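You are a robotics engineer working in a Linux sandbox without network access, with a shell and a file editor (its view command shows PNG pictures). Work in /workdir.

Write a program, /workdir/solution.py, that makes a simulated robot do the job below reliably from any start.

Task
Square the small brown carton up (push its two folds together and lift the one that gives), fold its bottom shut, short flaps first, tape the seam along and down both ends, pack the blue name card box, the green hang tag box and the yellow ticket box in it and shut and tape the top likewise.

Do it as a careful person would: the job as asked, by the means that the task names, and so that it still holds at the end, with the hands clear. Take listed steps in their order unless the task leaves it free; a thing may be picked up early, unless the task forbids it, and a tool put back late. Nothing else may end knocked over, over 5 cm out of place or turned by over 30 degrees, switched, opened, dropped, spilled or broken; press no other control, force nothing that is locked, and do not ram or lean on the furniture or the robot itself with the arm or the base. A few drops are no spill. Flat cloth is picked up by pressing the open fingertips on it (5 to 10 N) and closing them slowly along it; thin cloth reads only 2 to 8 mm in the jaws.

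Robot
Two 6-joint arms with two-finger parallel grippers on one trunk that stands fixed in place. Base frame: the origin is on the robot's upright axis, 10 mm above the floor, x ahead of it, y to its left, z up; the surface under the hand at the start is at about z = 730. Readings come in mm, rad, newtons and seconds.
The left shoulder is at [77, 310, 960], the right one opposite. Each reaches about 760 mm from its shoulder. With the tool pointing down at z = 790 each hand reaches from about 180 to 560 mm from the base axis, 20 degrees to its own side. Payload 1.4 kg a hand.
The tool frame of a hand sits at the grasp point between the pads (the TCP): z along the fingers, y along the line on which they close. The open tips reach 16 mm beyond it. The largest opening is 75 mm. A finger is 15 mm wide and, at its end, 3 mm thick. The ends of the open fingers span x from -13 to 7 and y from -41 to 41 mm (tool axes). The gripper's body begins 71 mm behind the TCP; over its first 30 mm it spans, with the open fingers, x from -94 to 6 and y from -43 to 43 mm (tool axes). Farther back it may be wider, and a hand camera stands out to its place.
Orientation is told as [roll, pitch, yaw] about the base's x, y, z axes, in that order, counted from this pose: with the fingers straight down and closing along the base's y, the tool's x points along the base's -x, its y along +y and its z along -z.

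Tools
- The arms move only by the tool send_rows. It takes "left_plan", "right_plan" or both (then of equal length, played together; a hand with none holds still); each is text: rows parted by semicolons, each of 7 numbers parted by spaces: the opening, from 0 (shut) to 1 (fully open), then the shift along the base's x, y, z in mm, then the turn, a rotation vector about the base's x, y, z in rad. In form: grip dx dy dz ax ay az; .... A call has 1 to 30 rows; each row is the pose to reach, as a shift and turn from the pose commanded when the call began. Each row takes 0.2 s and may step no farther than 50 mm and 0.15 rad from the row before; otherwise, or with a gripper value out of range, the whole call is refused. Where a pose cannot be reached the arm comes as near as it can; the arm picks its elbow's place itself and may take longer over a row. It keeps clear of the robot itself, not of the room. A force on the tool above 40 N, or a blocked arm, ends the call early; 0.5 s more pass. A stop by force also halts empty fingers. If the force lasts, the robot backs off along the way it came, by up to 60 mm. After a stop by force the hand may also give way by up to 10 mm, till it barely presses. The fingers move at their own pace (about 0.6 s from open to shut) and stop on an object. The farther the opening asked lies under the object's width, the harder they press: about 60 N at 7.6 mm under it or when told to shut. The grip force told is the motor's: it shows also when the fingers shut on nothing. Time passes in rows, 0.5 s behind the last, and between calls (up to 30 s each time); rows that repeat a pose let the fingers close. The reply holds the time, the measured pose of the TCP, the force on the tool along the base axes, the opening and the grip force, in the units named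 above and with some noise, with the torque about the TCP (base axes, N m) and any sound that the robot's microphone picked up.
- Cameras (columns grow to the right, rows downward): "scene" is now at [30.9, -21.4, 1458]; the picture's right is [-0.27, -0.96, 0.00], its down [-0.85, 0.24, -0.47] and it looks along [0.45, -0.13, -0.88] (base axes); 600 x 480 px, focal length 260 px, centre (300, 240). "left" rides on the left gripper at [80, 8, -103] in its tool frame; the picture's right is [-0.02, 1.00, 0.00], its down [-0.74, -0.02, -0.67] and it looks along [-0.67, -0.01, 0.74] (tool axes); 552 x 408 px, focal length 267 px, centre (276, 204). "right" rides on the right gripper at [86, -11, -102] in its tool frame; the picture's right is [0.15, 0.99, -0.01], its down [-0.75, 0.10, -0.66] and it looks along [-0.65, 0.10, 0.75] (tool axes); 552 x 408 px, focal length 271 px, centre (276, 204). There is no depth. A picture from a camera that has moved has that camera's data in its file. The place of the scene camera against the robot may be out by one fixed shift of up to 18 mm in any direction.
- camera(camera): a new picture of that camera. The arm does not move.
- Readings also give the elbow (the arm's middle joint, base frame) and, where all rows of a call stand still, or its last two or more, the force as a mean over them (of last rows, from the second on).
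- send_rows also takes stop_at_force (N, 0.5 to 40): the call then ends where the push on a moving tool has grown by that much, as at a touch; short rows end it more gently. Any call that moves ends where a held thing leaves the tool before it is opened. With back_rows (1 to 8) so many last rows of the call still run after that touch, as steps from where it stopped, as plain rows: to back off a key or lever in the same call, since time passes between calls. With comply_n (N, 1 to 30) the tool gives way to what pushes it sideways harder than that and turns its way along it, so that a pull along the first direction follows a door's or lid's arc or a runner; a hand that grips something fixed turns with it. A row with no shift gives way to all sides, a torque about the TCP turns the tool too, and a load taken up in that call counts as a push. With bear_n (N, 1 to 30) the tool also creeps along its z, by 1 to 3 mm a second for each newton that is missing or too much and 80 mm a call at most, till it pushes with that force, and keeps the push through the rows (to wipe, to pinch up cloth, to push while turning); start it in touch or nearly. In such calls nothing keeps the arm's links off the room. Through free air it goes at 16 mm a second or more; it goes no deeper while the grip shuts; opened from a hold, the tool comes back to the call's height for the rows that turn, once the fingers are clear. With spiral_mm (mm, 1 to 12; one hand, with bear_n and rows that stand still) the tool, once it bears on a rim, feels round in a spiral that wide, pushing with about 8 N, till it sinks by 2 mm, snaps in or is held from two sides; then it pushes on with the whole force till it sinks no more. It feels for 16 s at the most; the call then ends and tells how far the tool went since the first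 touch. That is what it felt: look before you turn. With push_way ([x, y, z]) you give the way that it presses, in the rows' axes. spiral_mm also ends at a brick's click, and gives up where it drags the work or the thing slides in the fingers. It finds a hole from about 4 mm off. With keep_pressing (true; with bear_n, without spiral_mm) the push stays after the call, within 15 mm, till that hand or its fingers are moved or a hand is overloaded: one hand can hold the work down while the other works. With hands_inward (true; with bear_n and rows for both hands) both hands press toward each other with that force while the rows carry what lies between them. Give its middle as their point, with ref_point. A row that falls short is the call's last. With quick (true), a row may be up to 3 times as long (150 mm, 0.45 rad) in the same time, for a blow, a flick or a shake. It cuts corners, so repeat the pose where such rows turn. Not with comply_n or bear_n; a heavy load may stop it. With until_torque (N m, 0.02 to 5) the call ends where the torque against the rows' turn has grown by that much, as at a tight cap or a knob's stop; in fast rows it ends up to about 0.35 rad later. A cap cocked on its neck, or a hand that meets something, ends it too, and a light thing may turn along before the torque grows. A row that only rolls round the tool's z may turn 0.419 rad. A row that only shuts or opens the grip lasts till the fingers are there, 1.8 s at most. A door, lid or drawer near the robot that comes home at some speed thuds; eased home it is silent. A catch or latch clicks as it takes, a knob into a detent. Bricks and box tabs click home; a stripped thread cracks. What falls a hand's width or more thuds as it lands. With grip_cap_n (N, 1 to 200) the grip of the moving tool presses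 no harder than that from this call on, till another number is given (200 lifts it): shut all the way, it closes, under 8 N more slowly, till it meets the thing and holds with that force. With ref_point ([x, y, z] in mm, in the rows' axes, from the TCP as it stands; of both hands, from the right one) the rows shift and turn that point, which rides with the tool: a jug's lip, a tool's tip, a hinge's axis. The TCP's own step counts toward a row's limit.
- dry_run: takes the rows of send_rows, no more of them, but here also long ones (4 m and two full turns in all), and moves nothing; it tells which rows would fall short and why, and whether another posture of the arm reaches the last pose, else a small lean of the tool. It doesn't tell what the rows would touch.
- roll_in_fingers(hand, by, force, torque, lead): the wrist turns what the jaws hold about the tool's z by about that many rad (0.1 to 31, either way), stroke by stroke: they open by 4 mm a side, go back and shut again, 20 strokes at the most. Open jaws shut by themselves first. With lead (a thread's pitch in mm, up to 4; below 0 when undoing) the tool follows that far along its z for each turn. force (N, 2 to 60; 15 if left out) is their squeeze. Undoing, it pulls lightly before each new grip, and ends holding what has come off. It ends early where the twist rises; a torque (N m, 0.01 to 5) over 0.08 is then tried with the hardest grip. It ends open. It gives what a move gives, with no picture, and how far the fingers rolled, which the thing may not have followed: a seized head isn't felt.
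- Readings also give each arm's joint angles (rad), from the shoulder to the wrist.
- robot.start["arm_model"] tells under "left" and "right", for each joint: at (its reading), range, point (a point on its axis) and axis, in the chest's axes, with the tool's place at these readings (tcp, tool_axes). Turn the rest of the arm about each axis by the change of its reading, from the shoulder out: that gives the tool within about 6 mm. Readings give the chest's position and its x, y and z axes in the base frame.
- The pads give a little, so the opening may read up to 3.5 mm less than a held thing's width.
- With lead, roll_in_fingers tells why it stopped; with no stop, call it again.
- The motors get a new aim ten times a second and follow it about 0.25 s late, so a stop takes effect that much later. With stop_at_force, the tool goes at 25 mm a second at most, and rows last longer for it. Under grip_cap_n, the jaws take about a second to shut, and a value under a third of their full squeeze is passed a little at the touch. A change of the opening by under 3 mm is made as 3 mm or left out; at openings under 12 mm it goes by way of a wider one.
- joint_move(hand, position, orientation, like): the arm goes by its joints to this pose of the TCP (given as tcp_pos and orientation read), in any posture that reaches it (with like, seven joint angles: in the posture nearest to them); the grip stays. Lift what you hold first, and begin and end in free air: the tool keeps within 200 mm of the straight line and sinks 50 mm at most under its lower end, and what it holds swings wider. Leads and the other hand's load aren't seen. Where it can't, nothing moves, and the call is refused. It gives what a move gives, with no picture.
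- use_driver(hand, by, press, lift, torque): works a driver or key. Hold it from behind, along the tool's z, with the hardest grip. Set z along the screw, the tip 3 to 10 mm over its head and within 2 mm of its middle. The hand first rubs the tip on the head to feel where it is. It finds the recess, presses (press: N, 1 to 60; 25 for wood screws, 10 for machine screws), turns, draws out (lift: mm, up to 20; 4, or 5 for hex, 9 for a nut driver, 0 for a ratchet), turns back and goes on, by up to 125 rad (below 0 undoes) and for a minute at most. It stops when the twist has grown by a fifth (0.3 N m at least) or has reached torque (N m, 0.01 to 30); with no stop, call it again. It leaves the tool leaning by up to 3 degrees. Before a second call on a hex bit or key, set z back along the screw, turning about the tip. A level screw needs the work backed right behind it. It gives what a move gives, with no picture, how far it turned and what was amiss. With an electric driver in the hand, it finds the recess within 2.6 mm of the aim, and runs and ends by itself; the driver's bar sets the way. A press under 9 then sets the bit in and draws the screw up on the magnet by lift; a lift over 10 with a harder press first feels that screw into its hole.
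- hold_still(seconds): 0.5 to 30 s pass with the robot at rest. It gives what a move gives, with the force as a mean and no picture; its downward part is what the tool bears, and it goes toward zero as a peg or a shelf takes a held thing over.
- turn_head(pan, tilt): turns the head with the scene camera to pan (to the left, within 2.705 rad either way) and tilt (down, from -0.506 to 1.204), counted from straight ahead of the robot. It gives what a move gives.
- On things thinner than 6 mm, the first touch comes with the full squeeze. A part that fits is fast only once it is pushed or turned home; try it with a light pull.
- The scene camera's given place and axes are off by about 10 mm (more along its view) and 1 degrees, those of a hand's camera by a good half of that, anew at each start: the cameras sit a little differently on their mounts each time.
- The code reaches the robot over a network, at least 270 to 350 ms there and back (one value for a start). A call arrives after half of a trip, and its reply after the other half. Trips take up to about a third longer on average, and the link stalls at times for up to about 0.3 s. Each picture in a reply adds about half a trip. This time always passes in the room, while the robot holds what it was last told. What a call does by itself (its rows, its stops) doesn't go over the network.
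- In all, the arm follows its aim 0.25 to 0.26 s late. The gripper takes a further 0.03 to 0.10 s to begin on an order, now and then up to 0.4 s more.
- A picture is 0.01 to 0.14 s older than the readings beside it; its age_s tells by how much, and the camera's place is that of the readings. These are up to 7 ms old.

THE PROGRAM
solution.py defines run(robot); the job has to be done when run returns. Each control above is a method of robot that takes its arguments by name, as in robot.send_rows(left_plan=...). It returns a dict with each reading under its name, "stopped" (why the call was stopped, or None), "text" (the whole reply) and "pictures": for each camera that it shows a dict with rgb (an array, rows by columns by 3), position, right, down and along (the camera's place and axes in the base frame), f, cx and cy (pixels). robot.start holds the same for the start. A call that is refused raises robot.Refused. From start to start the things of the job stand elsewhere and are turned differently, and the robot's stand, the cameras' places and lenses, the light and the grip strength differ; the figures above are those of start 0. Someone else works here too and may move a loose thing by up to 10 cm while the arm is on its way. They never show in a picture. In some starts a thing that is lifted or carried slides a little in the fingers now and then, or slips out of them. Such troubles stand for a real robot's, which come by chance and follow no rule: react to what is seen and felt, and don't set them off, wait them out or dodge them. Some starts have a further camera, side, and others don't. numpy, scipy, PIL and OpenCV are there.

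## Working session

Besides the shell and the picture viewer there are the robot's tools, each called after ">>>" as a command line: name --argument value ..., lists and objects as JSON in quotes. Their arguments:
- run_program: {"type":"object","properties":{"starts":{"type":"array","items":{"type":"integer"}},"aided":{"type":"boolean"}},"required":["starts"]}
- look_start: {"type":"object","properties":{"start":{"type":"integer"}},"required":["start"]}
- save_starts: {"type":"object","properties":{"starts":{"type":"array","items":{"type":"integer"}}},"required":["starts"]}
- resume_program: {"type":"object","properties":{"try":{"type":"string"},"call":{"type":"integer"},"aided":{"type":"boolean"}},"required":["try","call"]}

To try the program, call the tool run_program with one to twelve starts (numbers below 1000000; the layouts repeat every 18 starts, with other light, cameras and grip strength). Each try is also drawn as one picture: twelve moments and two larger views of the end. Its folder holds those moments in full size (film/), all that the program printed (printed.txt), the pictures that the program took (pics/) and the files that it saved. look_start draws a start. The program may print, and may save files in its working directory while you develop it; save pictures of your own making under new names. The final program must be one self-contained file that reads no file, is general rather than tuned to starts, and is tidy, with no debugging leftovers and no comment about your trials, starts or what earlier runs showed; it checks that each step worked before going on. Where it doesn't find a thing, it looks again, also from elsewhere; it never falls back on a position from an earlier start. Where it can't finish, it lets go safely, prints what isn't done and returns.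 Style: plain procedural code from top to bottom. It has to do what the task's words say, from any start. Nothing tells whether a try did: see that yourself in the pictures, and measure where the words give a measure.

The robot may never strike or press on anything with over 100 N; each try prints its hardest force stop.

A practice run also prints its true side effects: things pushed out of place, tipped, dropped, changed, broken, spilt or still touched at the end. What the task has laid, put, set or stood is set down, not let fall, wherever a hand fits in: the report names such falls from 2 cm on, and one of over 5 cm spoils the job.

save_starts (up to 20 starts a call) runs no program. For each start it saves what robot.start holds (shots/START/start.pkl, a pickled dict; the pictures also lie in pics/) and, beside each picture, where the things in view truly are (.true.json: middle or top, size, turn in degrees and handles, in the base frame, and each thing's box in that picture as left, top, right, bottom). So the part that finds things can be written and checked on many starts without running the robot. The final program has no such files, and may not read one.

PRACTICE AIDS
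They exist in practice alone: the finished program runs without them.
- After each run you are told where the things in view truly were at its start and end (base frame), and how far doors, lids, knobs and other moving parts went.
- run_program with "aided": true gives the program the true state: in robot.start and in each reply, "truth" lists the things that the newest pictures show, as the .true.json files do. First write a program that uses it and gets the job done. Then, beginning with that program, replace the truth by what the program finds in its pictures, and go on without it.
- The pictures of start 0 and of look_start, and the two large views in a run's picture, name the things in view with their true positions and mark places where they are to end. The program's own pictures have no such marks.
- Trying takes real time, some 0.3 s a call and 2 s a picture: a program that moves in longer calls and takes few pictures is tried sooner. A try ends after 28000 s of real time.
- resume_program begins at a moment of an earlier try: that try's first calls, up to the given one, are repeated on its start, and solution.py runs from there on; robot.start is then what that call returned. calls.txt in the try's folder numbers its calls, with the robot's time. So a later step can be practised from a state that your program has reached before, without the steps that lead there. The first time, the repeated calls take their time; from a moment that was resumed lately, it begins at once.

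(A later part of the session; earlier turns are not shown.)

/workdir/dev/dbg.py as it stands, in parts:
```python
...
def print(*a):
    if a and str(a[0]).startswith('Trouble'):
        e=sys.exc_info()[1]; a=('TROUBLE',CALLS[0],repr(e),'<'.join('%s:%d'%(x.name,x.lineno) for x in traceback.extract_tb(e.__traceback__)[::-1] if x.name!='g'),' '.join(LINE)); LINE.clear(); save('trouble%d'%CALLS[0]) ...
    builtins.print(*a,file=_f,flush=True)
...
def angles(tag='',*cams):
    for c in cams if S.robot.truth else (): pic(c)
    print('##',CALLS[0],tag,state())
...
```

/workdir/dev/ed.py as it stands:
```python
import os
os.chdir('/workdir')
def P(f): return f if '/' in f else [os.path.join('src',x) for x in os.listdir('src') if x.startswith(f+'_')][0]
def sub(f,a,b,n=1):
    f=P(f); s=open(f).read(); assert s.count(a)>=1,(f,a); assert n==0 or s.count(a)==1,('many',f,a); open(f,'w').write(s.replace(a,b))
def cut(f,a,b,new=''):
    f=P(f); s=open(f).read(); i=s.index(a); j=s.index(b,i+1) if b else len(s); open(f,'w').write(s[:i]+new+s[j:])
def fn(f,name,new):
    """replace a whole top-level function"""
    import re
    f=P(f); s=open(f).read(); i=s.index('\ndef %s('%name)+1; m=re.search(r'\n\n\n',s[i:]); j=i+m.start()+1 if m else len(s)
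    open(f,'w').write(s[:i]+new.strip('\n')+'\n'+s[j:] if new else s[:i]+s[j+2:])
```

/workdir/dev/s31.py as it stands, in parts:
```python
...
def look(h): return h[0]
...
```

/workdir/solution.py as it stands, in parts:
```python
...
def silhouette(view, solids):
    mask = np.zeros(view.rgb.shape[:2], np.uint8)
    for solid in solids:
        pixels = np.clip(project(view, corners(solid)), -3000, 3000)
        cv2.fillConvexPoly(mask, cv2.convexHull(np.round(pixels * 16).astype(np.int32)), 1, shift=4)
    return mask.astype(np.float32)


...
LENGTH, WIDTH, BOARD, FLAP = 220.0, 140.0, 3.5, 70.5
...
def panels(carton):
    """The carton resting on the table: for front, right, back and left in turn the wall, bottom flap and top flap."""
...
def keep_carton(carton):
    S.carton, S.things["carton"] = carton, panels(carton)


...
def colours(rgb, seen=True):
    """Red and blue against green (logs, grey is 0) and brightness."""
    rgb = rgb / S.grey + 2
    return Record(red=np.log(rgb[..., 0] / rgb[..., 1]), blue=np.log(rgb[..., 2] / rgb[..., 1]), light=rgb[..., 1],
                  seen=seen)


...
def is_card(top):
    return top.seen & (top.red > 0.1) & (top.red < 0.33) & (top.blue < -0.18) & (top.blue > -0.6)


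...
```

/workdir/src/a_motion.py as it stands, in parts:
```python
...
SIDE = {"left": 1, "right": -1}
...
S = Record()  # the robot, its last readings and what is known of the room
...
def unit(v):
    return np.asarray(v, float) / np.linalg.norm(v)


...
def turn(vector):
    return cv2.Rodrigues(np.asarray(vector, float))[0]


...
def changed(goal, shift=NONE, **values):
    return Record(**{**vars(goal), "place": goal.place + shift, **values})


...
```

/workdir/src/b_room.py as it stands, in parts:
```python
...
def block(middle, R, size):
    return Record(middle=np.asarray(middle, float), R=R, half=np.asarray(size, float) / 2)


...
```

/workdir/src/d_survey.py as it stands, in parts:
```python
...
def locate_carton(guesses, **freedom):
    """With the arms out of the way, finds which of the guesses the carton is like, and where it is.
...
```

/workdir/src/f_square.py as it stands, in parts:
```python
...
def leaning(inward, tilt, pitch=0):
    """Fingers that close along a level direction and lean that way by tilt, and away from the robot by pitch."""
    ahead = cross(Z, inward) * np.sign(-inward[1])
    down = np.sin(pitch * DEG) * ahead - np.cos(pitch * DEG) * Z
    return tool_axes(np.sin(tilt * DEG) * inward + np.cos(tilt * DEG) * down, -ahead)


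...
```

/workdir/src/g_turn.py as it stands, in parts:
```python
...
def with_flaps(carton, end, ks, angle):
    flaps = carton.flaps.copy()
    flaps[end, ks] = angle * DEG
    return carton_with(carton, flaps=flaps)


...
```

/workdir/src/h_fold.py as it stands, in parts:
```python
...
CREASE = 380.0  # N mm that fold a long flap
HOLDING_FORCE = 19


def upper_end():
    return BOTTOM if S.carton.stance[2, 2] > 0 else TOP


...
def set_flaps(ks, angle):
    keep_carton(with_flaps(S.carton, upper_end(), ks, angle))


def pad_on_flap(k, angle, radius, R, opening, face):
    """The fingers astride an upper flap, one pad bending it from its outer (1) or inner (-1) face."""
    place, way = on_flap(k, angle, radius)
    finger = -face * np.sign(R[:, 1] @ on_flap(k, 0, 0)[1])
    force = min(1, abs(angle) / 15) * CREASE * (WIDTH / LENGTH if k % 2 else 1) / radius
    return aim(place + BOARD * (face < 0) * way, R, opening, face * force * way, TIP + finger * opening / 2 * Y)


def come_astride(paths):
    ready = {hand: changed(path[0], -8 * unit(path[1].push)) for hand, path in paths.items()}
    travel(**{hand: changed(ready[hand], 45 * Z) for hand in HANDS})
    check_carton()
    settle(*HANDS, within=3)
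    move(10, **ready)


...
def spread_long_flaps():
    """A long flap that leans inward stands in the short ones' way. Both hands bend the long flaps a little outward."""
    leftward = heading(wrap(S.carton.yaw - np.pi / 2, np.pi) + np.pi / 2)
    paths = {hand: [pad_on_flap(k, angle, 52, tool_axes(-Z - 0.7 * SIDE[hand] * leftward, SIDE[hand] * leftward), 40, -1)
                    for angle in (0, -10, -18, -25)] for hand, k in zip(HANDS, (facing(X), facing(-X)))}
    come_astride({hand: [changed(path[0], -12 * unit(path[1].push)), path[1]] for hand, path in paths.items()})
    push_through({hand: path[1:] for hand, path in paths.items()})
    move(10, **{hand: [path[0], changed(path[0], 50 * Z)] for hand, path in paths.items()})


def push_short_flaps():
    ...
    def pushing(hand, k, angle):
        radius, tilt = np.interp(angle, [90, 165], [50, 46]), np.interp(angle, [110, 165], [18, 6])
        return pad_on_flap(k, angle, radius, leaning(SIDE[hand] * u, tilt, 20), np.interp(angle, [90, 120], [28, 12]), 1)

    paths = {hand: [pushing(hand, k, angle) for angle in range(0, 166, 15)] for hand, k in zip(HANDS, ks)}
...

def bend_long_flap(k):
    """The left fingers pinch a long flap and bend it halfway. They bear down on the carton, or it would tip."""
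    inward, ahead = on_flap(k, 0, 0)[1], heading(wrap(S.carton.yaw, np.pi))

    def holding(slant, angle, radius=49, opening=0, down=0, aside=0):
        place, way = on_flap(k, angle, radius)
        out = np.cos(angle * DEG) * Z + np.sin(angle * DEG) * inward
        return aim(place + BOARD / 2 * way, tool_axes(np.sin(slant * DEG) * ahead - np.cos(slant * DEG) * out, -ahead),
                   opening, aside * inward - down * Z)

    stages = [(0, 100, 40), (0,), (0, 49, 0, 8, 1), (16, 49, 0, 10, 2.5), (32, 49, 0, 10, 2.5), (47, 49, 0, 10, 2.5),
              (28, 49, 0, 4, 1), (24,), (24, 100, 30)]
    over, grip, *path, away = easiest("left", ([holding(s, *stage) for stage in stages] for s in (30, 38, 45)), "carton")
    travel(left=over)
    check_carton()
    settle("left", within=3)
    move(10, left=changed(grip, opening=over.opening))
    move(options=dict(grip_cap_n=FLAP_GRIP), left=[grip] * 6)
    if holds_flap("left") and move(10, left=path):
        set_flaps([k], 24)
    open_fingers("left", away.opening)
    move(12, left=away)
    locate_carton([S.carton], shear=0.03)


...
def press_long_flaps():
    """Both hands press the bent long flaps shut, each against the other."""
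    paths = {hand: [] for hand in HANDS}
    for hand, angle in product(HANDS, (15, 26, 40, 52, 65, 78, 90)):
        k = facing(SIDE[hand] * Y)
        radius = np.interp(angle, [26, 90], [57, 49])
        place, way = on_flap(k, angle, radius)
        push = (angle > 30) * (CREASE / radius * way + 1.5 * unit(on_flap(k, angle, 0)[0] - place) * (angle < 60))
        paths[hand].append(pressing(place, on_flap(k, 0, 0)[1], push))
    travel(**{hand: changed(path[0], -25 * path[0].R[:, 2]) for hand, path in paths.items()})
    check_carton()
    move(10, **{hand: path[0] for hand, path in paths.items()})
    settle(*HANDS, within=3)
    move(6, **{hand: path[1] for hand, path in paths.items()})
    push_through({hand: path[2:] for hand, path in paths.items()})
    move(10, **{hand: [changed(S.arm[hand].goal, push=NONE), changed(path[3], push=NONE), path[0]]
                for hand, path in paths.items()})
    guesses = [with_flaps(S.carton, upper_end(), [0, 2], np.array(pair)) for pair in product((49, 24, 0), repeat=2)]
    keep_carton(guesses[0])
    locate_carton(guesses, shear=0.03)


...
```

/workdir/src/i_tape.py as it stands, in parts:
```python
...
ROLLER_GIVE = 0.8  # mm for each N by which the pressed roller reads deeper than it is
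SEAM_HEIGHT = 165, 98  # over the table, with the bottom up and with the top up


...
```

```bash
cd /workdir && grep -A60 "STEP 5" runs/100_start97/out.txt | cut -c1-260 | sed -n 1,48p
```

```text
STEP 5 folding the short bottom flaps call 138 t 382.5 cpu 30
  check 141 push_short_flaps 0.19
## 165 pushed False [-2 3 6][2 2 -8] [4 1 31][5 -6 -23] C[350 74 873] y-82 t89 bt=2 fb=-2 ft=-3 lb=6 rb=-11 sh=79
SEE 169 BOTTOM_UP [415 66] yaw -82 sh 92 0.46  | C[345 57 866] y-82 t90 lb=11 sh=83
SPREAD_LONG_FLAPS 169
## 177 pushed True [-4 -1 2][7 1 -3] [6 -3 -1][-7 -0 -3] C[339 55 866] y-89 t90 bb=-15 fb=-12 lb=11 sh=91
LIMIT 178 spread_long_flaps<fold_short_flaps left [128 68 6 -2 60 63]
LIMIT 179 travel<park left [105 70 9 -2 62 66]
SEE 181 BOTTOM_UP [410 60] yaw -89 sh 93 0.59  | C[339 60 866] y-89 t90 lb=11 sh=89
CARRY_CARTON 181
SEE 191 BOTTOM_UP [413 32] yaw -89 sh 100 0.56  | C[343 22 866] y-89 t90 lb=11 sh=85
## 206 pushed False [-1 -0 -2][0 0 -3] [-2 -1 -3][0 -0 -3] C[344 -39 866] y-86 t90 bb=-3 lb=17 sh=83
SEE 210 BOTTOM_UP [415 -48] yaw -86 sh 81 0.64  | C[344 -39 866] y-86 t90
SPREAD_LONG_FLAPS 210
TROUBLE 210 Failed('the left arm does not reach where it has to') travel:454<come_astride:1785<spread_long_flaps:1816<fold_short_flaps:1849<carry_out:2391 
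SEE 216 BOTTOM_UP [415 -55] yaw -86 sh 76 0.61  | C[344 -39 866] y-86 t90
CARRY_CARTON 217
SEE 227 BOTTOM_UP [417 22] yaw -90 sh 79 0.63  | C[346 39 866] y-89 t90 lb=17 sh=80
## 243 pushed True [0 -2 -0][-0 3 -4] [0 -0 -0][0 -3 -4] C[344 32 866] y-90 t90 bb=-3 ft=2 lb=139 rb=152 sh=87
SEE 248 BOTTOM_UP [417 22] yaw -92 sh 89 0.70  | C[346 29 866] y-91 t90 lb=93 sh=87
STEP 6 folding the long bottom flaps call 248 t 628.5 cpu 39
CARRY_CARTON 248
SEE 259 BOTTOM_UP [420 33] yaw -3 sh 85 0.48  | C[413 -36 866] y-4 t90 bb=-3
BEND_LONG_FLAP 259
SEE 269 BOTTOM_UP [418 31] yaw -2 sh 86 0.61  | C[415 -37 866] y-2 t90 bb=-3
BEND_LONG_FLAP 269
SEE 280 BOTTOM_UP [418 27] yaw -1 sh 83 0.61  | C[419 -42 866] y0 t90 bb=20
## 293 pushed True [0 0 -2][0 -1 -8] [0 -1 1][1 1 -8] C[418 -44 866] y0 t90 bb=90 fb=90 lb=90 rb=90 sh=88
SEE 297 BOTTOM_UP [416 24] yaw -0 sh 83 0.67  | C[416 -44 866] y0 t90
STEP 7 taping the bottom call 297 t 766.4 cpu 44
  meas 299 r tape ok 0.74 [534 -598] -5 off [-3 -2] 1 t0
  meas 301 r tape ok 0.58 [532 -598] -6 off [-5 -2] -0 t0
GUN 308 (-72, 22, -1) 21.8
  meas 313 r tape ok 0.51 [503 -598] 29 off [-2 -5] -1 t0
  meas 316 r tape ok 0.51 [496 -601] 29 off [-9 -8] -1 t0
NOTE 323 take_up<pick_gun ['stopped in row 7 (right hand): the held thing left the tool; '] [-48 60 43 71 16 103]
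GUN 324 (-52, 12, 1) 60.0
  meas 328 r tape ok 0.65 [503 -623] 30 off [-3 -5] -0 t0
  meas 330 r tape ok 0.45 [502 -620] 29 off [-4 -2] -1 t0
GUN 334 (-72, 44, -1) 21.8
  meas 339 r tape ok 0.65 [482 -610] 27 off [-3 -5] 0 t0
  meas 342 r tape ok 0.53 [476 -612] 26 off [-9 -7] -1 t0
GUN 351 (-52, 12, 1) 21.8
## 362 pushed True [-6 6 -1][-2 -0 -9] C[416 -46 866] y0 t90 bb=90 fb=90 lb=90 sh=87
NOTE 392 roll<press_on ['heard: snap, rip']
  land False 395 f-127,-54 -122,-56 -120,-48 -121,-46R -121,-42 -121,-42 -121,-36R -121,-36 -121,-32R f-96,16SRR -93,14 | C[416 -46 866] y0 t90 bb=90 fb=90 lb=90 sh=87 [-2 1 -1]
  land True 425 f-127,-44 -122,-45 -118,-44 -119,-38R -118,-38 -118,-34R -118,-30 -117,-29 -119,-21 -118,-19 -118,-14R f-95,21R -94,19 | C[416 -46 866] y0 t90 bb=90 fb=90 lb=90 sh=87 [-1 1 -6]
  top 429 -43,21RRR | C[416 -46 866] y0 t90 bb=90 fb=90 lb=90 sh=87 [-0 -1 -8]
```

```bash
cd /workdir && cat src/a_motion.py
```

```text
import re
from contextlib import suppress
from functools import partial
from itertools import product
from types import SimpleNamespace as Record

import cv2
import numpy as np
from scipy import ndimage
from scipy.spatial.transform import Rotation

# Lengths are in mm, angles in rad and forces in N, in the robot's base frame.
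HANDS = ("left", "right")
SIDE = {"left": 1, "right": -1}
X, Y, Z = np.eye(3)
NONE = np.zeros(3)
DEG = np.pi / 180

S = Record()  # the robot, its last readings and what is known of the room


class Failed(Exception):
    """A step did not work and could not be put right."""


# ---------------------------------------------------------------- geometry

def unit(v):
    return np.asarray(v, float) / np.linalg.norm(v)


def cross(a, b):
    return np.array([a[1] * b[2] - a[2] * b[1], a[2] * b[0] - a[0] * b[2], a[0] * b[1] - a[1] * b[0]])


def turn(vector):
    return cv2.Rodrigues(np.asarray(vector, float))[0]


def turn_vector(R):
    return Rotation.from_matrix(R).as_rotvec()


def heading(angle):
    return np.array([np.cos(angle), np.sin(angle), 0.0])


def bearing(v):
    return np.arctan2(v[1], v[0])


def wrap(angle, period=2 * np.pi):
    return (angle + period / 2) % period - period / 2


def tool_axes(along, camera_side):
    """Tool orientation with the fingers along one direction and the camera toward another."""
    z = unit(along)
    x = unit(camera_side - z * (camera_side @ z))
    return np.column_stack([x, cross(z, x), z])


# ---------------------------------------------------------------- the arms
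# Joints: azimuth, shoulder, elbow, wrist pitch, wrist side lean, roll.

LOW = np.array([-2.58, -1.535, 0.30, -1.535, -1.535, -2.059])
HIGH = np.array([2.58, 2.059, 3.054, 1.535, 1.535, 2.059])
STIFFNESS = np.array([80, 80, 80, 10, 10, 10]) * 1000.0
GEAR_GIVE = np.array([0.04, 0.04, 0.04, 0.4, 0.4, 0.4]) * DEG / 1000
FRICTION = np.array([3.7, 3.7, 3.7, 7.5, 7, 6]) / 1000
LOAD_FRICTION = np.array([0, 1.2, 1.2, 1.5, 5, 0]) / 1e6
UPPER_ARM, FOREARM, FOREARM_BEND = 264.0, np.hypot(245, 60), np.arctan2(60, 245)
TOOL_DOWN = np.diag([-1.0, 1.0, -1.0])
TIP = np.array([0.0, 0.0, 16.0])
OPEN = 75.0


def chain(hand, q):
    """TCP, tool axes, and each joint's place and axis."""
    ahead, left = heading(q[0]), heading(q[0] + np.pi / 2)
    root = np.array([60.0, 300.0 * SIDE[hand], 960.0])
    shoulder = root + 20 * ahead
    elbow = shoulder + UPPER_ARM * (np.sin(q[1]) * ahead + np.cos(q[1]) * Z)
    slope = q[1] + q[2] - FOREARM_BEND
    wrist = elbow + FOREARM * (np.sin(slope) * ahead + np.cos(slope) * Z)
    pitch = q[1] + q[2] + q[3]
    link = np.sin(pitch) * ahead + np.cos(pitch) * Z
    under = np.cos(pitch) * ahead - np.sin(pitch) * Z
    knuckle = wrist + 74 * link
    z = np.cos(q[4]) * link + np.sin(q[4]) * left
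    x = np.cos(q[5]) * under + np.sin(q[5]) * cross(z, under)
    return (knuckle + 166.2 * z + 44 * x, np.column_stack([x, cross(z, x), z]),
            np.array([root, shoulder, elbow, wrist, knuckle, knuckle]), np.array([Z, left, left, left, -under, z]))


def joints_for(hand, p, R):
    """The one posture that gives this pose. Beyond reach, the elbow angle comes out below its range."""
    z = R[:, 2]
    w = p - 166.2 * z - 44 * R[:, 0] - [60, 300 * SIDE[hand], 960]
    azimuth = bearing(w)
    ahead, left = heading(azimuth), heading(azimuth + np.pi / 2)
    pitch = wrap(np.arctan2(-z[2], z @ ahead) - 1) + 1
    r, v = w @ ahead - 20 - 74 * np.cos(pitch), w[2] + 74 * np.sin(pitch)
    d = np.clip(np.hypot(r, v), 30, UPPER_ARM + FOREARM - 0.01)
    shoulder = np.arctan2(r, v) - np.arccos((UPPER_ARM ** 2 + d * d - FOREARM ** 2) / (2 * UPPER_ARM * d))
    elbow = np.pi + FOREARM_BEND - np.arccos((UPPER_ARM ** 2 + FOREARM ** 2 - d * d) / (2 * UPPER_ARM * FOREARM))
    under = -np.sin(pitch) * ahead - np.cos(pitch) * Z
    return np.array([azimuth, shoulder, elbow - max(0, np.hypot(r, v) - d) / 100, pitch + np.pi / 2 - shoulder - elbow,
                     np.arcsin(np.clip(z @ left, -1, 1)), np.arctan2(cross(under, R[:, 0]) @ z, under @ R[:, 0])])


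def joint_margin(q):
    """The least angle to a joint's limit; 2 mm left to stretch count as a degree."""
    return min(np.minimum(q - LOW, HIGH - q).min(), 0.56 * (q[2] - FOREARM_BEND) ** 2)


def torques(links, force, place):
    return np.einsum("ij,ij->i", links[3], np.cross(place - links[2], force))


def own_weight(links):
    _, R, at, _ = links
    masses = ((2, 14.4, (at[1] + at[2]) / 2), (3, 9.6, (at[2] + at[3]) / 2), (4, 4.6, 0.2 * at[3] + 0.8 * at[4]),
              (6, 10.3, at[5] + 63 * R[:, 2]))
    return sum(torques(links, -weight * Z, place) * (np.arange(6) < count) for count, weight, place in masses)


def load_torques(hand, links):
    weight, place = S.arm[hand].load
    return torques(links, -weight * Z, links[0] + links[1] @ place)


def reading_error(hand, q):
    """What the true joint angles have over those that are read."""
    links = chain(hand, q)
    return S.arm[hand].offset + GEAR_GIVE * (own_weight(links) + load_torques(hand, links))


def read_pose(hand):
    return (np.array(S.now[hand + "_tcp_pos"], float),
            Rotation.from_euler("xyz", S.now[hand + "_orientation"]).as_matrix() @ TOOL_DOWN)


def read_joints(hand):
    return joints_for(hand, *read_pose(hand))


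def true_pose(hand, q=None):
    q = read_joints(hand) if q is None else q
    p, R = chain(hand, q + reading_error(hand, q))[:2]
    return p + S.arm[hand].shift, R


def where(hand, point=TIP):
    p, R = true_pose(hand)
    return p + R @ point


def aim(place, R, opening=0.0, push=NONE, point=TIP):
    """A goal for a hand: its point (tool axes) at this place, pushing with this force; opening in mm."""
    return Record(place=np.array(place, float), R=R, opening=opening, push=np.array(push, float), point=point)


def changed(goal, shift=NONE, **values):
    return Record(**{**vars(goal), "place": goal.place + shift, **values})


def posture(hand, goal):
    return joints_for(hand, goal.place - goal.R @ goal.point - S.arm[hand].shift, goal.R)


def reach_margin(hand, goals):
    return min(joint_margin(posture(hand, goal) - S.arm[hand].offset) for goal in goals)


def command_for(hand, goal):
    """The pose to command so that the soft joints come to rest at the goal and push as it says."""
    arm = S.arm[hand]
    q = posture(hand, goal)
    links = chain(hand, q)
    q = q - reading_error(hand, q)
    arm.sense = np.clip(arm.sense + (q - arm.wanted) / 0.003, -1, 1)
    arm.wanted = q
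    effort = torques(links, goal.push, goal.place) - load_torques(hand, links)
    friction = FRICTION + LOAD_FRICTION * np.abs(effort - own_weight(links))
    q = q + effort / STIFFNESS + friction * arm.sense + arm.trim
    return chain(hand, np.clip(q, LOW + 0.01, HIGH - 0.01))[:2]


def rows_for(paths):
    """For each row, every hand's opening and commanded pose; a step that is too long for one row is divided."""
    rows, last = [], {hand: S.arm[hand].command for hand in paths}
    for goals in zip(*paths.values()):
        commands = {hand: command_for(hand, goal) for hand, goal in zip(paths, goals)}
        steps = {hand: (p - last[hand][0], turn_vector(R @ last[hand][1].T)) for hand, (p, R) in commands.items()}
        count = 1 + int(max(max(np.linalg.norm(shift) / 49, np.linalg.norm(angle) / 0.145) for shift, angle in steps.values()))
        for part in np.arange(1, count + 1) / count:
            rows.append({hand: (goal.opening, last[hand][0] + part * steps[hand][0], turn(part * steps[hand][1]) @ last[hand][1])
                         for hand, goal in zip(paths, goals)})
        last = commands
    return rows


def play(paths, **options):
    """Sends each hand through its goals, one a row. Tells whether all rows were played."""
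    rows = rows_for(paths)
    for first in range(0, len(rows), 30):
        plans, before = {}, {hand: (0, *S.arm[hand].command) for hand in paths}
        for hand, (_, p0, R0) in before.items():
            part = [row[hand] for row in rows[first:first + 30]]
            plans[hand + "_plan"] = ";".join(" ".join("%.5f" % v for v in (opening / OPEN, *(p - p0), *turn_vector(R @ R0.T)))
                                             for opening, p, R in part)
            S.arm[hand].command = part[-1][1:]
        S.now = S.robot.send_rows(**plans, **options)
        S.heard += "".join(line for line in S.now["text"].splitlines() if line.startswith("heard"))
        short = dict(re.findall(r"(left|right) hand out of reach.*?row (\d+)", S.now["text"]))
        if S.now["stopped"] or short:
            for hand, path in paths.items():
                take_stock(hand, path[-1])
                if not S.now["stopped"]:
                    reached = min(map(int, short.values())) - (hand in short)
                    S.arm[hand].command, S.arm[hand].unsure = [before, *rows[first:]][reached][hand][1:], True
            return False
    for hand, path in paths.items():
        S.arm[hand].goal = path[-1]
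    return True


def relax(hand):
    """Commands the arm to where it stands. After a row that fell short, its commanded pose is only roughly known."""
    pose = read_pose(hand)
    with suppress(S.robot.Refused):
        S.now = S.robot.joint_move(hand=hand, position=list(S.now[hand + "_tcp_pos"]),
                                   orientation=list(S.now[hand + "_orientation"]), like=list(S.now[hand + "_joint angles"]))
        S.arm[hand].command, S.arm[hand].unsure = pose, False


def take_stock(hand, goal):
    """Notes that the arm is commanded to where it stands, as at the start and after a stop."""
    arm = S.arm[hand]
    arm.command, arm.wanted, arm.sense = read_pose(hand), read_joints(hand), np.zeros(6)
    arm.goal = aim(where(hand, goal.point), true_pose(hand)[1], goal.opening, point=goal.point)


def between(hand, a, b, part, by_joints):
    if by_joints:
        p, R = chain(hand, (1 - part) * posture(hand, a) + part * posture(hand, b))[:2]
        place = p + S.arm[hand].shift + R @ b.point
    else:
        place = (1 - part) * (a.place + a.R @ (b.point - a.point)) + part * b.place
        R = turn(part * turn_vector(b.R @ a.R.T)) @ a.R
    return aim(place, R, b.opening, (1 - part) * a.push + part * b.push, b.point)


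def rows_needed(hand, a, b, step, by_joints):
    """So many rows keep each step within step mm, and its turn and change of force in proportion."""
    goals = [between(hand, a, b, part, by_joints) for part in np.linspace(0, 1, 5)]
    need = 0
    for g, h in zip(goals, goals[1:]):
        shift = max(np.linalg.norm(h.place - g.place), np.linalg.norm(h.place - g.place - (h.R - g.R) @ b.point))
        angle = np.linalg.norm(turn_vector(h.R @ g.R.T))
        wrist = np.abs((posture(hand, h) - posture(hand, g))[3:] * [250, 180, 60]).max()
        need = max(need, max(shift / step, wrist / step, angle / 0.09) + np.linalg.norm(h.push - g.push) / 2.5)
    return max(1, int(np.ceil(4 * need)))


def move(step=30, by_joints=False, options=None, **goals):
    """Moves one hand, or both in step, through a goal or a list of goals."""
    goals = {hand: goal if isinstance(goal, list) else [goal] for hand, goal in goals.items()}
    paths = {hand: [] for hand in goals}
    last = {hand: S.arm[hand].goal for hand in goals}
    for hand in goals if by_joints else ():
        S.arm[hand].trim = np.zeros(6)
    for stage in zip(*goals.values()):
        stage = dict(zip(goals, stage))
        count = max(rows_needed(hand, last[hand], stage[hand], step, by_joints) for hand in stage)
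        for hand in stage:
            paths[hand] += [between(hand, last[hand], stage[hand], (i + 1) / count, by_joints) for i in range(count)]
        last = stage
    return play(paths, **(options or {}))


def open_fingers(hand, opening):
    goal = changed(S.arm[hand].goal, opening=opening, push=NONE)
    play({hand: [goal] * 3})
    return goal


def back_off(*hands, up=60):
    """The hands stop pushing and rise from where they are."""
    here = {hand: changed(S.arm[hand].goal, place=where(hand, S.arm[hand].goal.point), push=NONE) for hand in hands}
    move(12, **{hand: [goal, changed(goal, up * Z)] for hand, goal in here.items()})


def miss(hand):
    """How far the hand is from its goal, not counting the direction in which it presses on something."""
    goal = S.arm[hand].goal
    error = goal.place - where(hand, goal.point)
    return np.linalg.norm(error - goal.push * (error @ goal.push) / (goal.push @ goal.push + 1e-9))


def settle(*hands, within=1.5, rounds=3):
    """Trims the commands till the readings agree with the goals, and leaves a push as it is."""
    for _ in range(rounds):
        off = [hand for hand in hands if miss(hand) > within]
        if not off:
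            return
        for hand in off:
            arm = S.arm[hand]
            error = arm.wanted - read_joints(hand)
            pressing = torques(chain(hand, arm.wanted), arm.goal.push, arm.goal.place)
            error -= pressing / STIFFNESS * (pressing @ error) / (pressing @ (pressing / STIFFNESS) + 1e-9)
            arm.trim = np.clip(arm.trim + 0.6 * error, -0.05, 0.05)
            arm.sense = np.where(np.abs(error) > 0.002, 0.5 * (arm.sense + np.sign(error)), arm.sense)
        play({hand: [S.arm[hand].goal] for hand in off})


def wake(robot):
    S.robot, S.now, S.heard = robot, robot.start, ""
    S.arm = {hand: Record(offset=np.zeros(6), shift=NONE, trim=np.zeros(6), load=(0.0, NONE), carried=np.zeros((0, 4)),
                          unsure=False) for hand in HANDS}
    for hand in HANDS:
        take_stock(hand, aim(NONE, TOOL_DOWN, min(OPEN, S.now[hand + "_width"])))
```

```bash
cd /workdir && cat > dev/at.py <<'P'
"""usage: at.py run:call[:x0,y0,x1,y1] ... -> montage of the pictures taken at or just before these calls"""
import sys,glob,os,cv2,numpy as np
def pic_at(d,call):
    calls=[l.split() for l in open(d+'/calls.txt')]
    pics=sorted((f for f in glob.glob(d+'/pics/*.png') if not os.path.basename(f).startswith('000')),key=lambda f:int(os.path.basename(f).split('_')[0]))
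    later=sum(1 for c in calls if c[-1]=='camera' and int(c[0])>call)
    return pics[len(pics)-1-later]
if __name__=='__main__':
    ims=[]; box=None
    for a in sys.argv[1:]:
        r,c,*b=a.split(':'); box=tuple(map(int,b[0].split(','))) if b else box
        f=pic_at(glob.glob('/workdir/runs/*'+r)[-1],int(c)); print(f); im=cv2.imread(f)
        if box: im=im[box[1]:box[3],box[0]:box[2]]
        k=480/im.shape[1]; ims.append(cv2.resize(im,None,fx=k,fy=k,interpolation=cv2.INTER_CUBIC))
    n=min(3,len(ims)) if len(ims)!=4 else 2; h=max(i.shape[0] for i in ims); M=np.zeros((h*-(-len(ims)//n),480*n,3),np.uint8)
    for k,i in enumerate(ims): M[k//n*h:k//n*h+i.shape[0],k%n*480:k%n*480+i.shape[1]]=i
    cv2.imwrite('/workdir/dev/m1.png',M)
P
python3 dev/at.py 100_start107:149:120,60,440,330 100_start107:172 100_start107:177 100_start97:141 100_start97:165 100_start97:206; grep -h "pushed" runs/09[59]_*/out.txt runs/100_*/out.txt | grep -c False;  grep "pushed False" runs/09[59]_*/out.txt runs/100_*/out.txt | cut -c1-200; grep -n "def leaning" -A8 src/f_square.py; grep -B1 "STEP 5" runs/099_*/out.txt runs/100_*/out.txt | grep SEE | cut -c6-120
```

```text
/workdir/runs/100_start107/pics/178_scene.png
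/workdir/runs/100_start107/pics/203_scene.png
/workdir/runs/100_start107/pics/207_scene.png
/workdir/runs/100_start97/pics/170_scene.png
/workdir/runs/100_start97/pics/195_scene.png
/workdir/runs/100_start97/pics/236_scene.png
3
runs/100_start107/out.txt:## 172 pushed False [-1 4 7][1 1 -9] [4 3 28][5 -6 -24] C[342 63 862] y-84 t89 bt=2 fb=-2 ft=-3 rb=-8 sh=80
runs/100_start97/out.txt:## 165 pushed False [-2 3 6][2 2 -8] [4 1 31][5 -6 -23] C[350 74 873] y-82 t89 bt=2 fb=-2 ft=-3 lb=6 rb=-11 sh=79
runs/100_start97/out.txt:## 206 pushed False [-1 -0 -2][0 0 -3] [-2 -1 -3][0 -0 -3] C[344 -39 866] y-86 t90 bb=-3 lb=17 sh=83
4:def leaning(inward, tilt, pitch=0):
5-    """Fingers that close along a level direction and lean that way by tilt, and away from the robot by pitch."""
6-    ahead = cross(Z, inward) * np.sign(-inward[1])
7-    down = np.sin(pitch * DEG) * ahead - np.cos(pitch * DEG) * Z
8-    return tool_axes(np.sin(tilt * DEG) * inward + np.cos(tilt * DEG) * down, -ahead)
9-
10-
11-def floor_area(place, yaw, x0, x1, y0, y1):
12-    R = turn(yaw * Z)
099_start73/out.txt-SEE 103 BOTTOM_UP [422 10] yaw -89 sh 80 0.55  | C[355 20 848] y-89 t90 sh=82
099_start74/out.txt-SEE 138 BOTTOM_UP [416 22] yaw -89 sh 77 0.63  | C[344 40 850] y-90 t90 sh=77
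099_start75/out.txt-SEE 159 BOTTOM_UP [419 14] yaw -91 sh 79 0.57  | C[353 30 855] y-90 t90 sh=81
099_start76/out.txt-SEE 127 BOTTOM_UP [422 6] yaw -90 sh 80 0.60  | C[348 18 853] y-90 t90 sh=83
099_start77/out.txt-SEE 176 BOTTOM_UP [423 10] yaw -90 sh 82 0.60  | C[340 15 853] y-90 t90 sh=85
099_start81/out.txt-SEE 243 BOTTOM_UP [424 14] yaw -90 sh 78 0.62  | C[354 27 852] y-90 t90 sh=79
099_start82/out.txt-SEE 135 BOTTOM_UP [420 18] yaw 269 sh 81 0.56  | C[354 31 851] y-90 t90 sh=81
099_start83/out.txt-SEE 184 BOTTOM_UP [426 -1] yaw -88 sh 92 0.60  | C[361 -10 859] y-88 t90 sh=91
099_start85/out.txt-SEE 117 BOTTOM_UP [424 3] yaw -90 sh 79 0.61  | C[357 19 857] y-89 t90 sh=81
099_start86/out.txt-SEE 187 BOTTOM_UP [415 3] yaw -90 sh 76 0.48  | C[343 23 865] y-90 t90 sh=85
099_start87/out.txt-SEE 129 BOTTOM_UP [427 18] yaw -89 sh 76 0.57  | C[356 33 858] y-90 t90 sh=76
099_start88/out.txt-SEE 133 BOTTOM_UP [429 24] yaw -90 sh 77 0.62  | C[363 40 864] y-91 t90 sh=77
100_start101/out.txt-SEE 154 BOTTOM_UP [424 6] yaw -89 sh 80 0.69  | C[356 15 859] y-89 t90 sh=82
100_start102/out.txt-SEE 149 BOTTOM_UP [426 8] yaw -89 sh 83 0.63  | C[347 15 849] y-90 t90 sh=83
100_start103/out.txt-SEE 191 BOTTOM_UP [419 -0] yaw -89 sh 86 0.75  | C[352 4 857] y-89 t90 sh=87
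100_start104/out.txt-SEE 129 BOTTOM_UP [432 5] yaw -86 sh 88 0.55  | C[356 2 865] y-87 t90 sh=89
100_start105/out.txt-SEE 144 BOTTOM_UP [423 17] yaw -90 sh 77 0.52  | C[350 31 858] y-89 t90 sh=80
100_start106/out.txt-SEE 164 BOTTOM_UP [433 25] yaw -89 sh 81 0.47  | C[364 34 864] y-89 t90 sh=79
100_start107/out.txt-SEE 145 BOTTOM_UP [420 8] yaw -89 sh 81 0.62  | C[340 25 853] y-88 t90 sh=82
100_start90/out.txt-SEE 115 BOTTOM_UP [425 17] yaw -91 sh 79 0.56  | C[356 35 847] y-91 t90 sh=78
100_start95/out.txt-SEE 174 BOTTOM_UP [422 13] yaw -89 sh 78 0.64  | C[344 25 853] y-89 t90 sh=80
100_start96/out.txt-SEE 135 BOTTOM_UP [423 13] yaw -90 sh 78 0.54  | C[347 31 859] y-89 t90 sh=81
100_start97/out.txt-SEE 138 BOTTOM_UP [425 23] yaw -87 sh 76 0.43  | C[354 42 866] y-90 t90 sh=77
100_start99/out.txt-SEE 143 BOTTOM_UP [433 18] yaw -88 sh 75 0.50  | C[360 38 852] y-89 t90 sh=76
```

View /workdir/dev/m1.png

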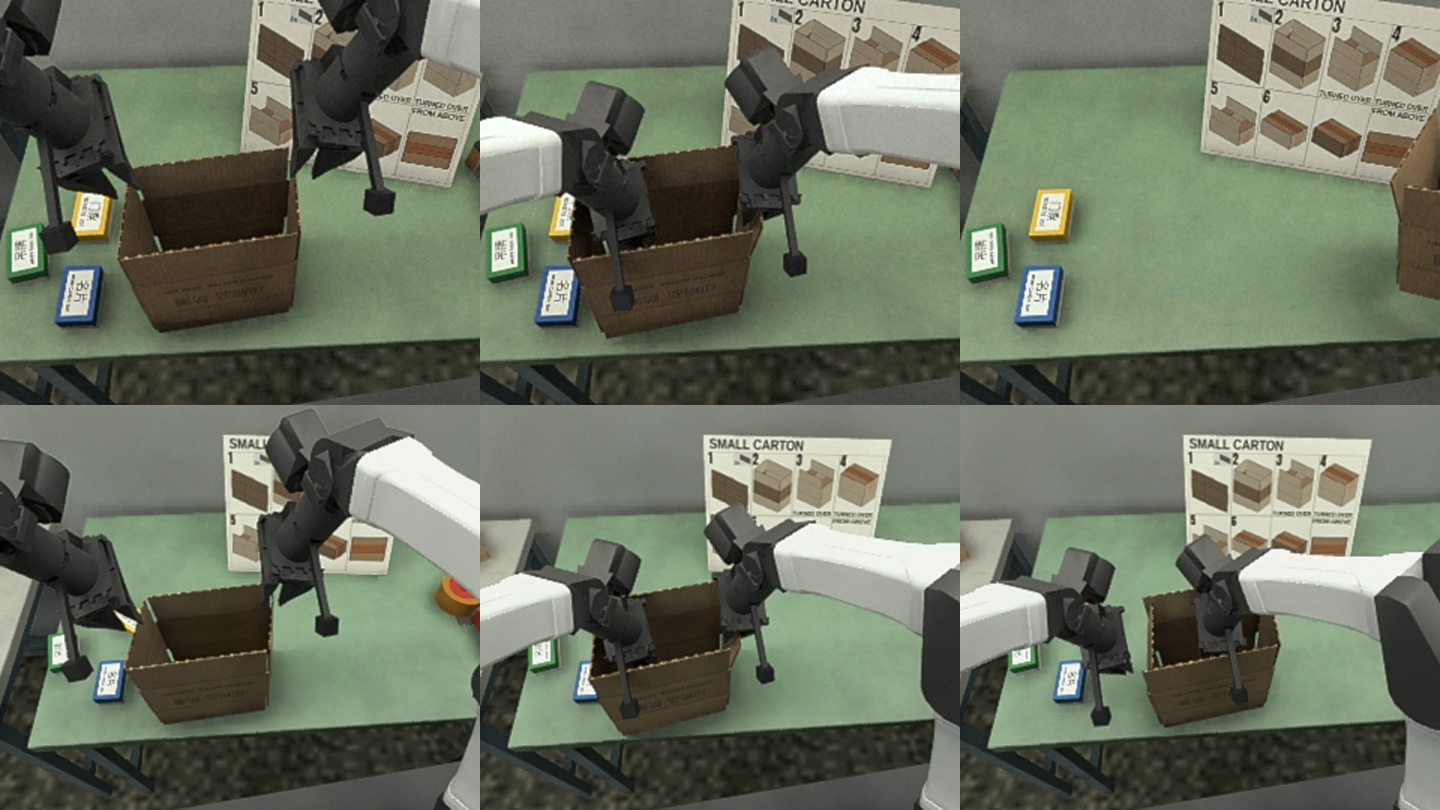

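```bash
cd /workdir
grep -n "back_off" src/*.py; python3 - <<'P'
exec(open('/workdir/dev/ed.py').read())
sub('h','''changed(path[0], -8 * unit(path[1].push))''','''changed(path[0], -19 * unit(path[1].push))''')
sub('h','''    come_astride({hand: [changed(path[0], -12 * unit(path[1].push)), path[1]] for hand, path in paths.items()})
''','''    come_astride(paths)
''')
sub('h','''        return pad_on_flap(k, angle, radius, leaning(SIDE[hand] * u, tilt, 20), np.interp(angle, [90, 120], [28, 12]), 1)
''','''        opening = np.interp(angle, [0, 30, 90, 120], [46, 28, 28, 12])
        return pad_on_flap(k, angle, radius, leaning(SIDE[hand] * u, tilt, 20), opening, 1)
''')
sub('h','''    guesses = [with_flaps(S.carton, upper_end(), [0, 2], np.array(pair)) for pair in product((49, 24, 0), repeat=2)]
    keep_carton(guesses[0])
    locate_carton(guesses, shear=0.03)
''','''    see_long_flaps(49, 24)
''')
sub('h','''def bend_long_flap(k):''','''def see_long_flaps(*angles):
    """Finds at which of the angles each long flap stands, from how much it hides of the gap between the short flaps."""
    set_flaps([0, 2], angles[0])
    carton, view = locate_carton([S.carton], shear=0.03), look("scene")
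    picture = colours(cv2.GaussianBlur(view.rgb, (0, 0), 0.8))
    card = is_card(picture) & (silhouette(view, panels(carton)) > 0)
    lit = card & (picture.light > 0.5 * np.percentile(picture.light[card], 75))
    gap = block(carton.place + (S.table + SEAM_HEIGHT[upper_end()]) * Z, turn(carton.yaw * Z), [LENGTH - 2 * FLAP - 16, WIDTH, 0])

    def hidden(k, angle):
        flap = panels(with_flaps(carton, upper_end(), k, angle))[3 * k + 1 + upper_end()]
        return np.vdot(silhouette(view, [gap]) * silhouette(view, [flap]), 2.0 * lit - 1)

    for k in (0, 2):
        set_flaps(k, max(angles, key=partial(hidden, k)))


def bend_long_flap(k):''')
sub('i','''SEAM_HEIGHT = 165, 98  # over the table, with the bottom up and with the top up
''','')
sub('h','''HOLDING_FORCE = 19
''','''HOLDING_FORCE = 19
SEAM_HEIGHT = 165, 98  # over the table, with the bottom up and with the top up
''')
P
sed -n 95,169p src/f_square.py
```

```text
src/a_motion.py:289:def back_off(*hands, up=60):
src/f_square.py:153:        back_off(*HANDS)
src/h_fold.py:82:        back_off(*HANDS, up=110)
def raise_fold(carton, height, most):
    """The left fingertips stop the left fold; the right ones push the other toward it, lift it and take it over."""
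    u, start = heading(carton.yaw), carton.shear / DEG
    hinge = carton.place + (LENGTH - WIDTH * np.cos(carton.shear)) / 2 * u + S.table * Z
    lower_finger = TIP + [0, -12, 0]

    def fold(angle):
        return hinge + (WIDTH + 1) * (np.cos(angle * DEG) * u + np.sin(angle * DEG) * Z) + (height - 5) * Z

    def pusher(angle, pitch):
        return aim(fold(angle), leaning(-u, np.interp(angle, [0, 45, 90, 130], [38, 48, 42, 36]), pitch), 24,
                   point=lower_finger)

    pitch = max((0, 8, 16, 24), key=lambda p: min(0.15, reach_margin("right", [pusher(a, p) for a in (0, 45, 90, 135)])))
    stop = easiest("left", ([aim(hinge - (LENGTH + 14) * u, leaning(u, 38, p))] for p in (0, 8, 16, 24)), "carton")[0]
    ready = changed(pusher(start, pitch), 16 * u)
    travel(left=changed(stop, 40 * Z - 10 * u), right=changed(ready, 35 * Z + 10 * u))
    check_carton()
    move(8, left=changed(stop, 8 * Z), right=changed(ready, 4 * Z))
    settle(*HANDS, within=2)
    move(4, left=[changed(stop, -2 * Z), changed(stop, -2 * Z, push=-8 * Z)])
    stop = changed(stop, place=where("left"))
    if start < 5:
        down = changed(ready, -(height + 2) * Z)
        move(4, right=[down, changed(down, push=-3 * Z)])
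        hinge[2] = where("right", lower_finger)[2]
        ready = changed(pusher(start, pitch), 16 * u)
    move(4, right=ready)
    settle("right", within=1.2)
    hinge += u * ((stop.place - hinge) @ u + LENGTH + 4)
    move(3, right=changed(pusher(start, pitch), -8 * u))

    def squeeze(angle, force, down=0):
        line = unit(fold(angle) - stop.place)
        return changed(stop, push=force * line * [1, 1, 0] - 8 * Z), changed(pusher(angle, pitch), push=-force * line - down * Z)

    def go(*stages):
        left, right = zip(*(squeeze(*stage) for stage in stages))
        return move(5, left=list(left), right=list(right))

    def arc(*angles):
        return go(*((angle, min(most, np.interp(angle, [6, 12, 25, 40, 55, 70, 85], [25, 21, 15, 10, 7, 5, 4])),
                     np.interp(angle, [60, 85], [0, 5])) for angle in angles))

    def on_both_folds(angle):
        return np.linalg.norm(fold(angle) - stop.place) - np.linalg.norm(where("right", lower_finger) - where("left")) < 24

    begun = start >= 5 or (go((2, 8), (4.5, 16), (6, most - 2), (7.5, most)) and on_both_folds(7.5) and arc(10, 15, 19)
                           and on_both_folds(19) and fold_gives(carton, hinge, 19 * DEG))
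    if begun and arc(*(angle for angle in (19, 25, 40, 55, 70, 85) if angle > min(start, 80))):
        move(10, left=[stop, changed(stop, 15 * Z - 20 * u), changed(stop, 120 * Z - 120 * u)])
        move(7, right=[squeeze(a, 1, 6)[1] for a in range(95, 136, 10)])
        move(7, right=[squeeze(a, 0, down)[1] for a, down in ((115, 3), (100, 1), (88, 0))]
             + [changed(pusher(88, pitch), 40 * u + 30 * Z)])
    else:
        wide = aim(where("right", lower_finger), S.arm["right"].goal.R, 64, point=TIP - 32 * Y)
        clear = ready.place + 25 * u + 8 * Z
        move(8, left=[stop, stop], right=[wide, changed(wide, place=clear)])
        back_off(*HANDS)
    return hinge - LENGTH / 2 * u


def square_up():
    for height, most in ((6.5, 25), (8.5, 22), (5, 25), (7.5, 20), (10, 26), (6, 23)):
        carton = S.carton
        front = raise_fold(carton, height, most) * [1, 1, 0]
        guesses = [carton_with(carton, shear=shear, place=front + WIDTH / 2 * np.cos(shear) * heading(carton.yaw))
                   for shear in np.array([88, 2, 20, 40, 60, 110]) * DEG]
        keep_carton(guesses[0])
        shear = locate_carton(guesses, shear=0.2).shear / DEG
        if 74 < shear < 110:
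            return
        if shear < 10:
            slide_flat_carton()
    raise Failed("the carton does not stay square")
```

```bash
cd /workdir && python3 dev/at.py 100_start95:576:0,0,552,408 100_start95:578 100_start95:580 100_start95:594 100_start95:582:300,100,460,230 100_start104:611:380,80,540,210; cat runs/100_start95/pics/*right.true.json 2>/dev/null | head -c 300; ls runs/100_start95/pics | head
```

```text
/workdir/runs/100_start95/pics/613_right.png
/workdir/runs/100_start95/pics/615_right.png
/workdir/runs/100_start95/pics/617_right.png
/workdir/runs/100_start95/pics/631_right.png
/workdir/runs/100_start95/pics/619_scene.png
/workdir/runs/100_start104/pics/650_scene.png
000_left.json
000_left.png
000_right.json
000_right.png
000_scene.json
000_scene.png
005_scene.json
005_scene.png
008_left.json
008_left.png
```

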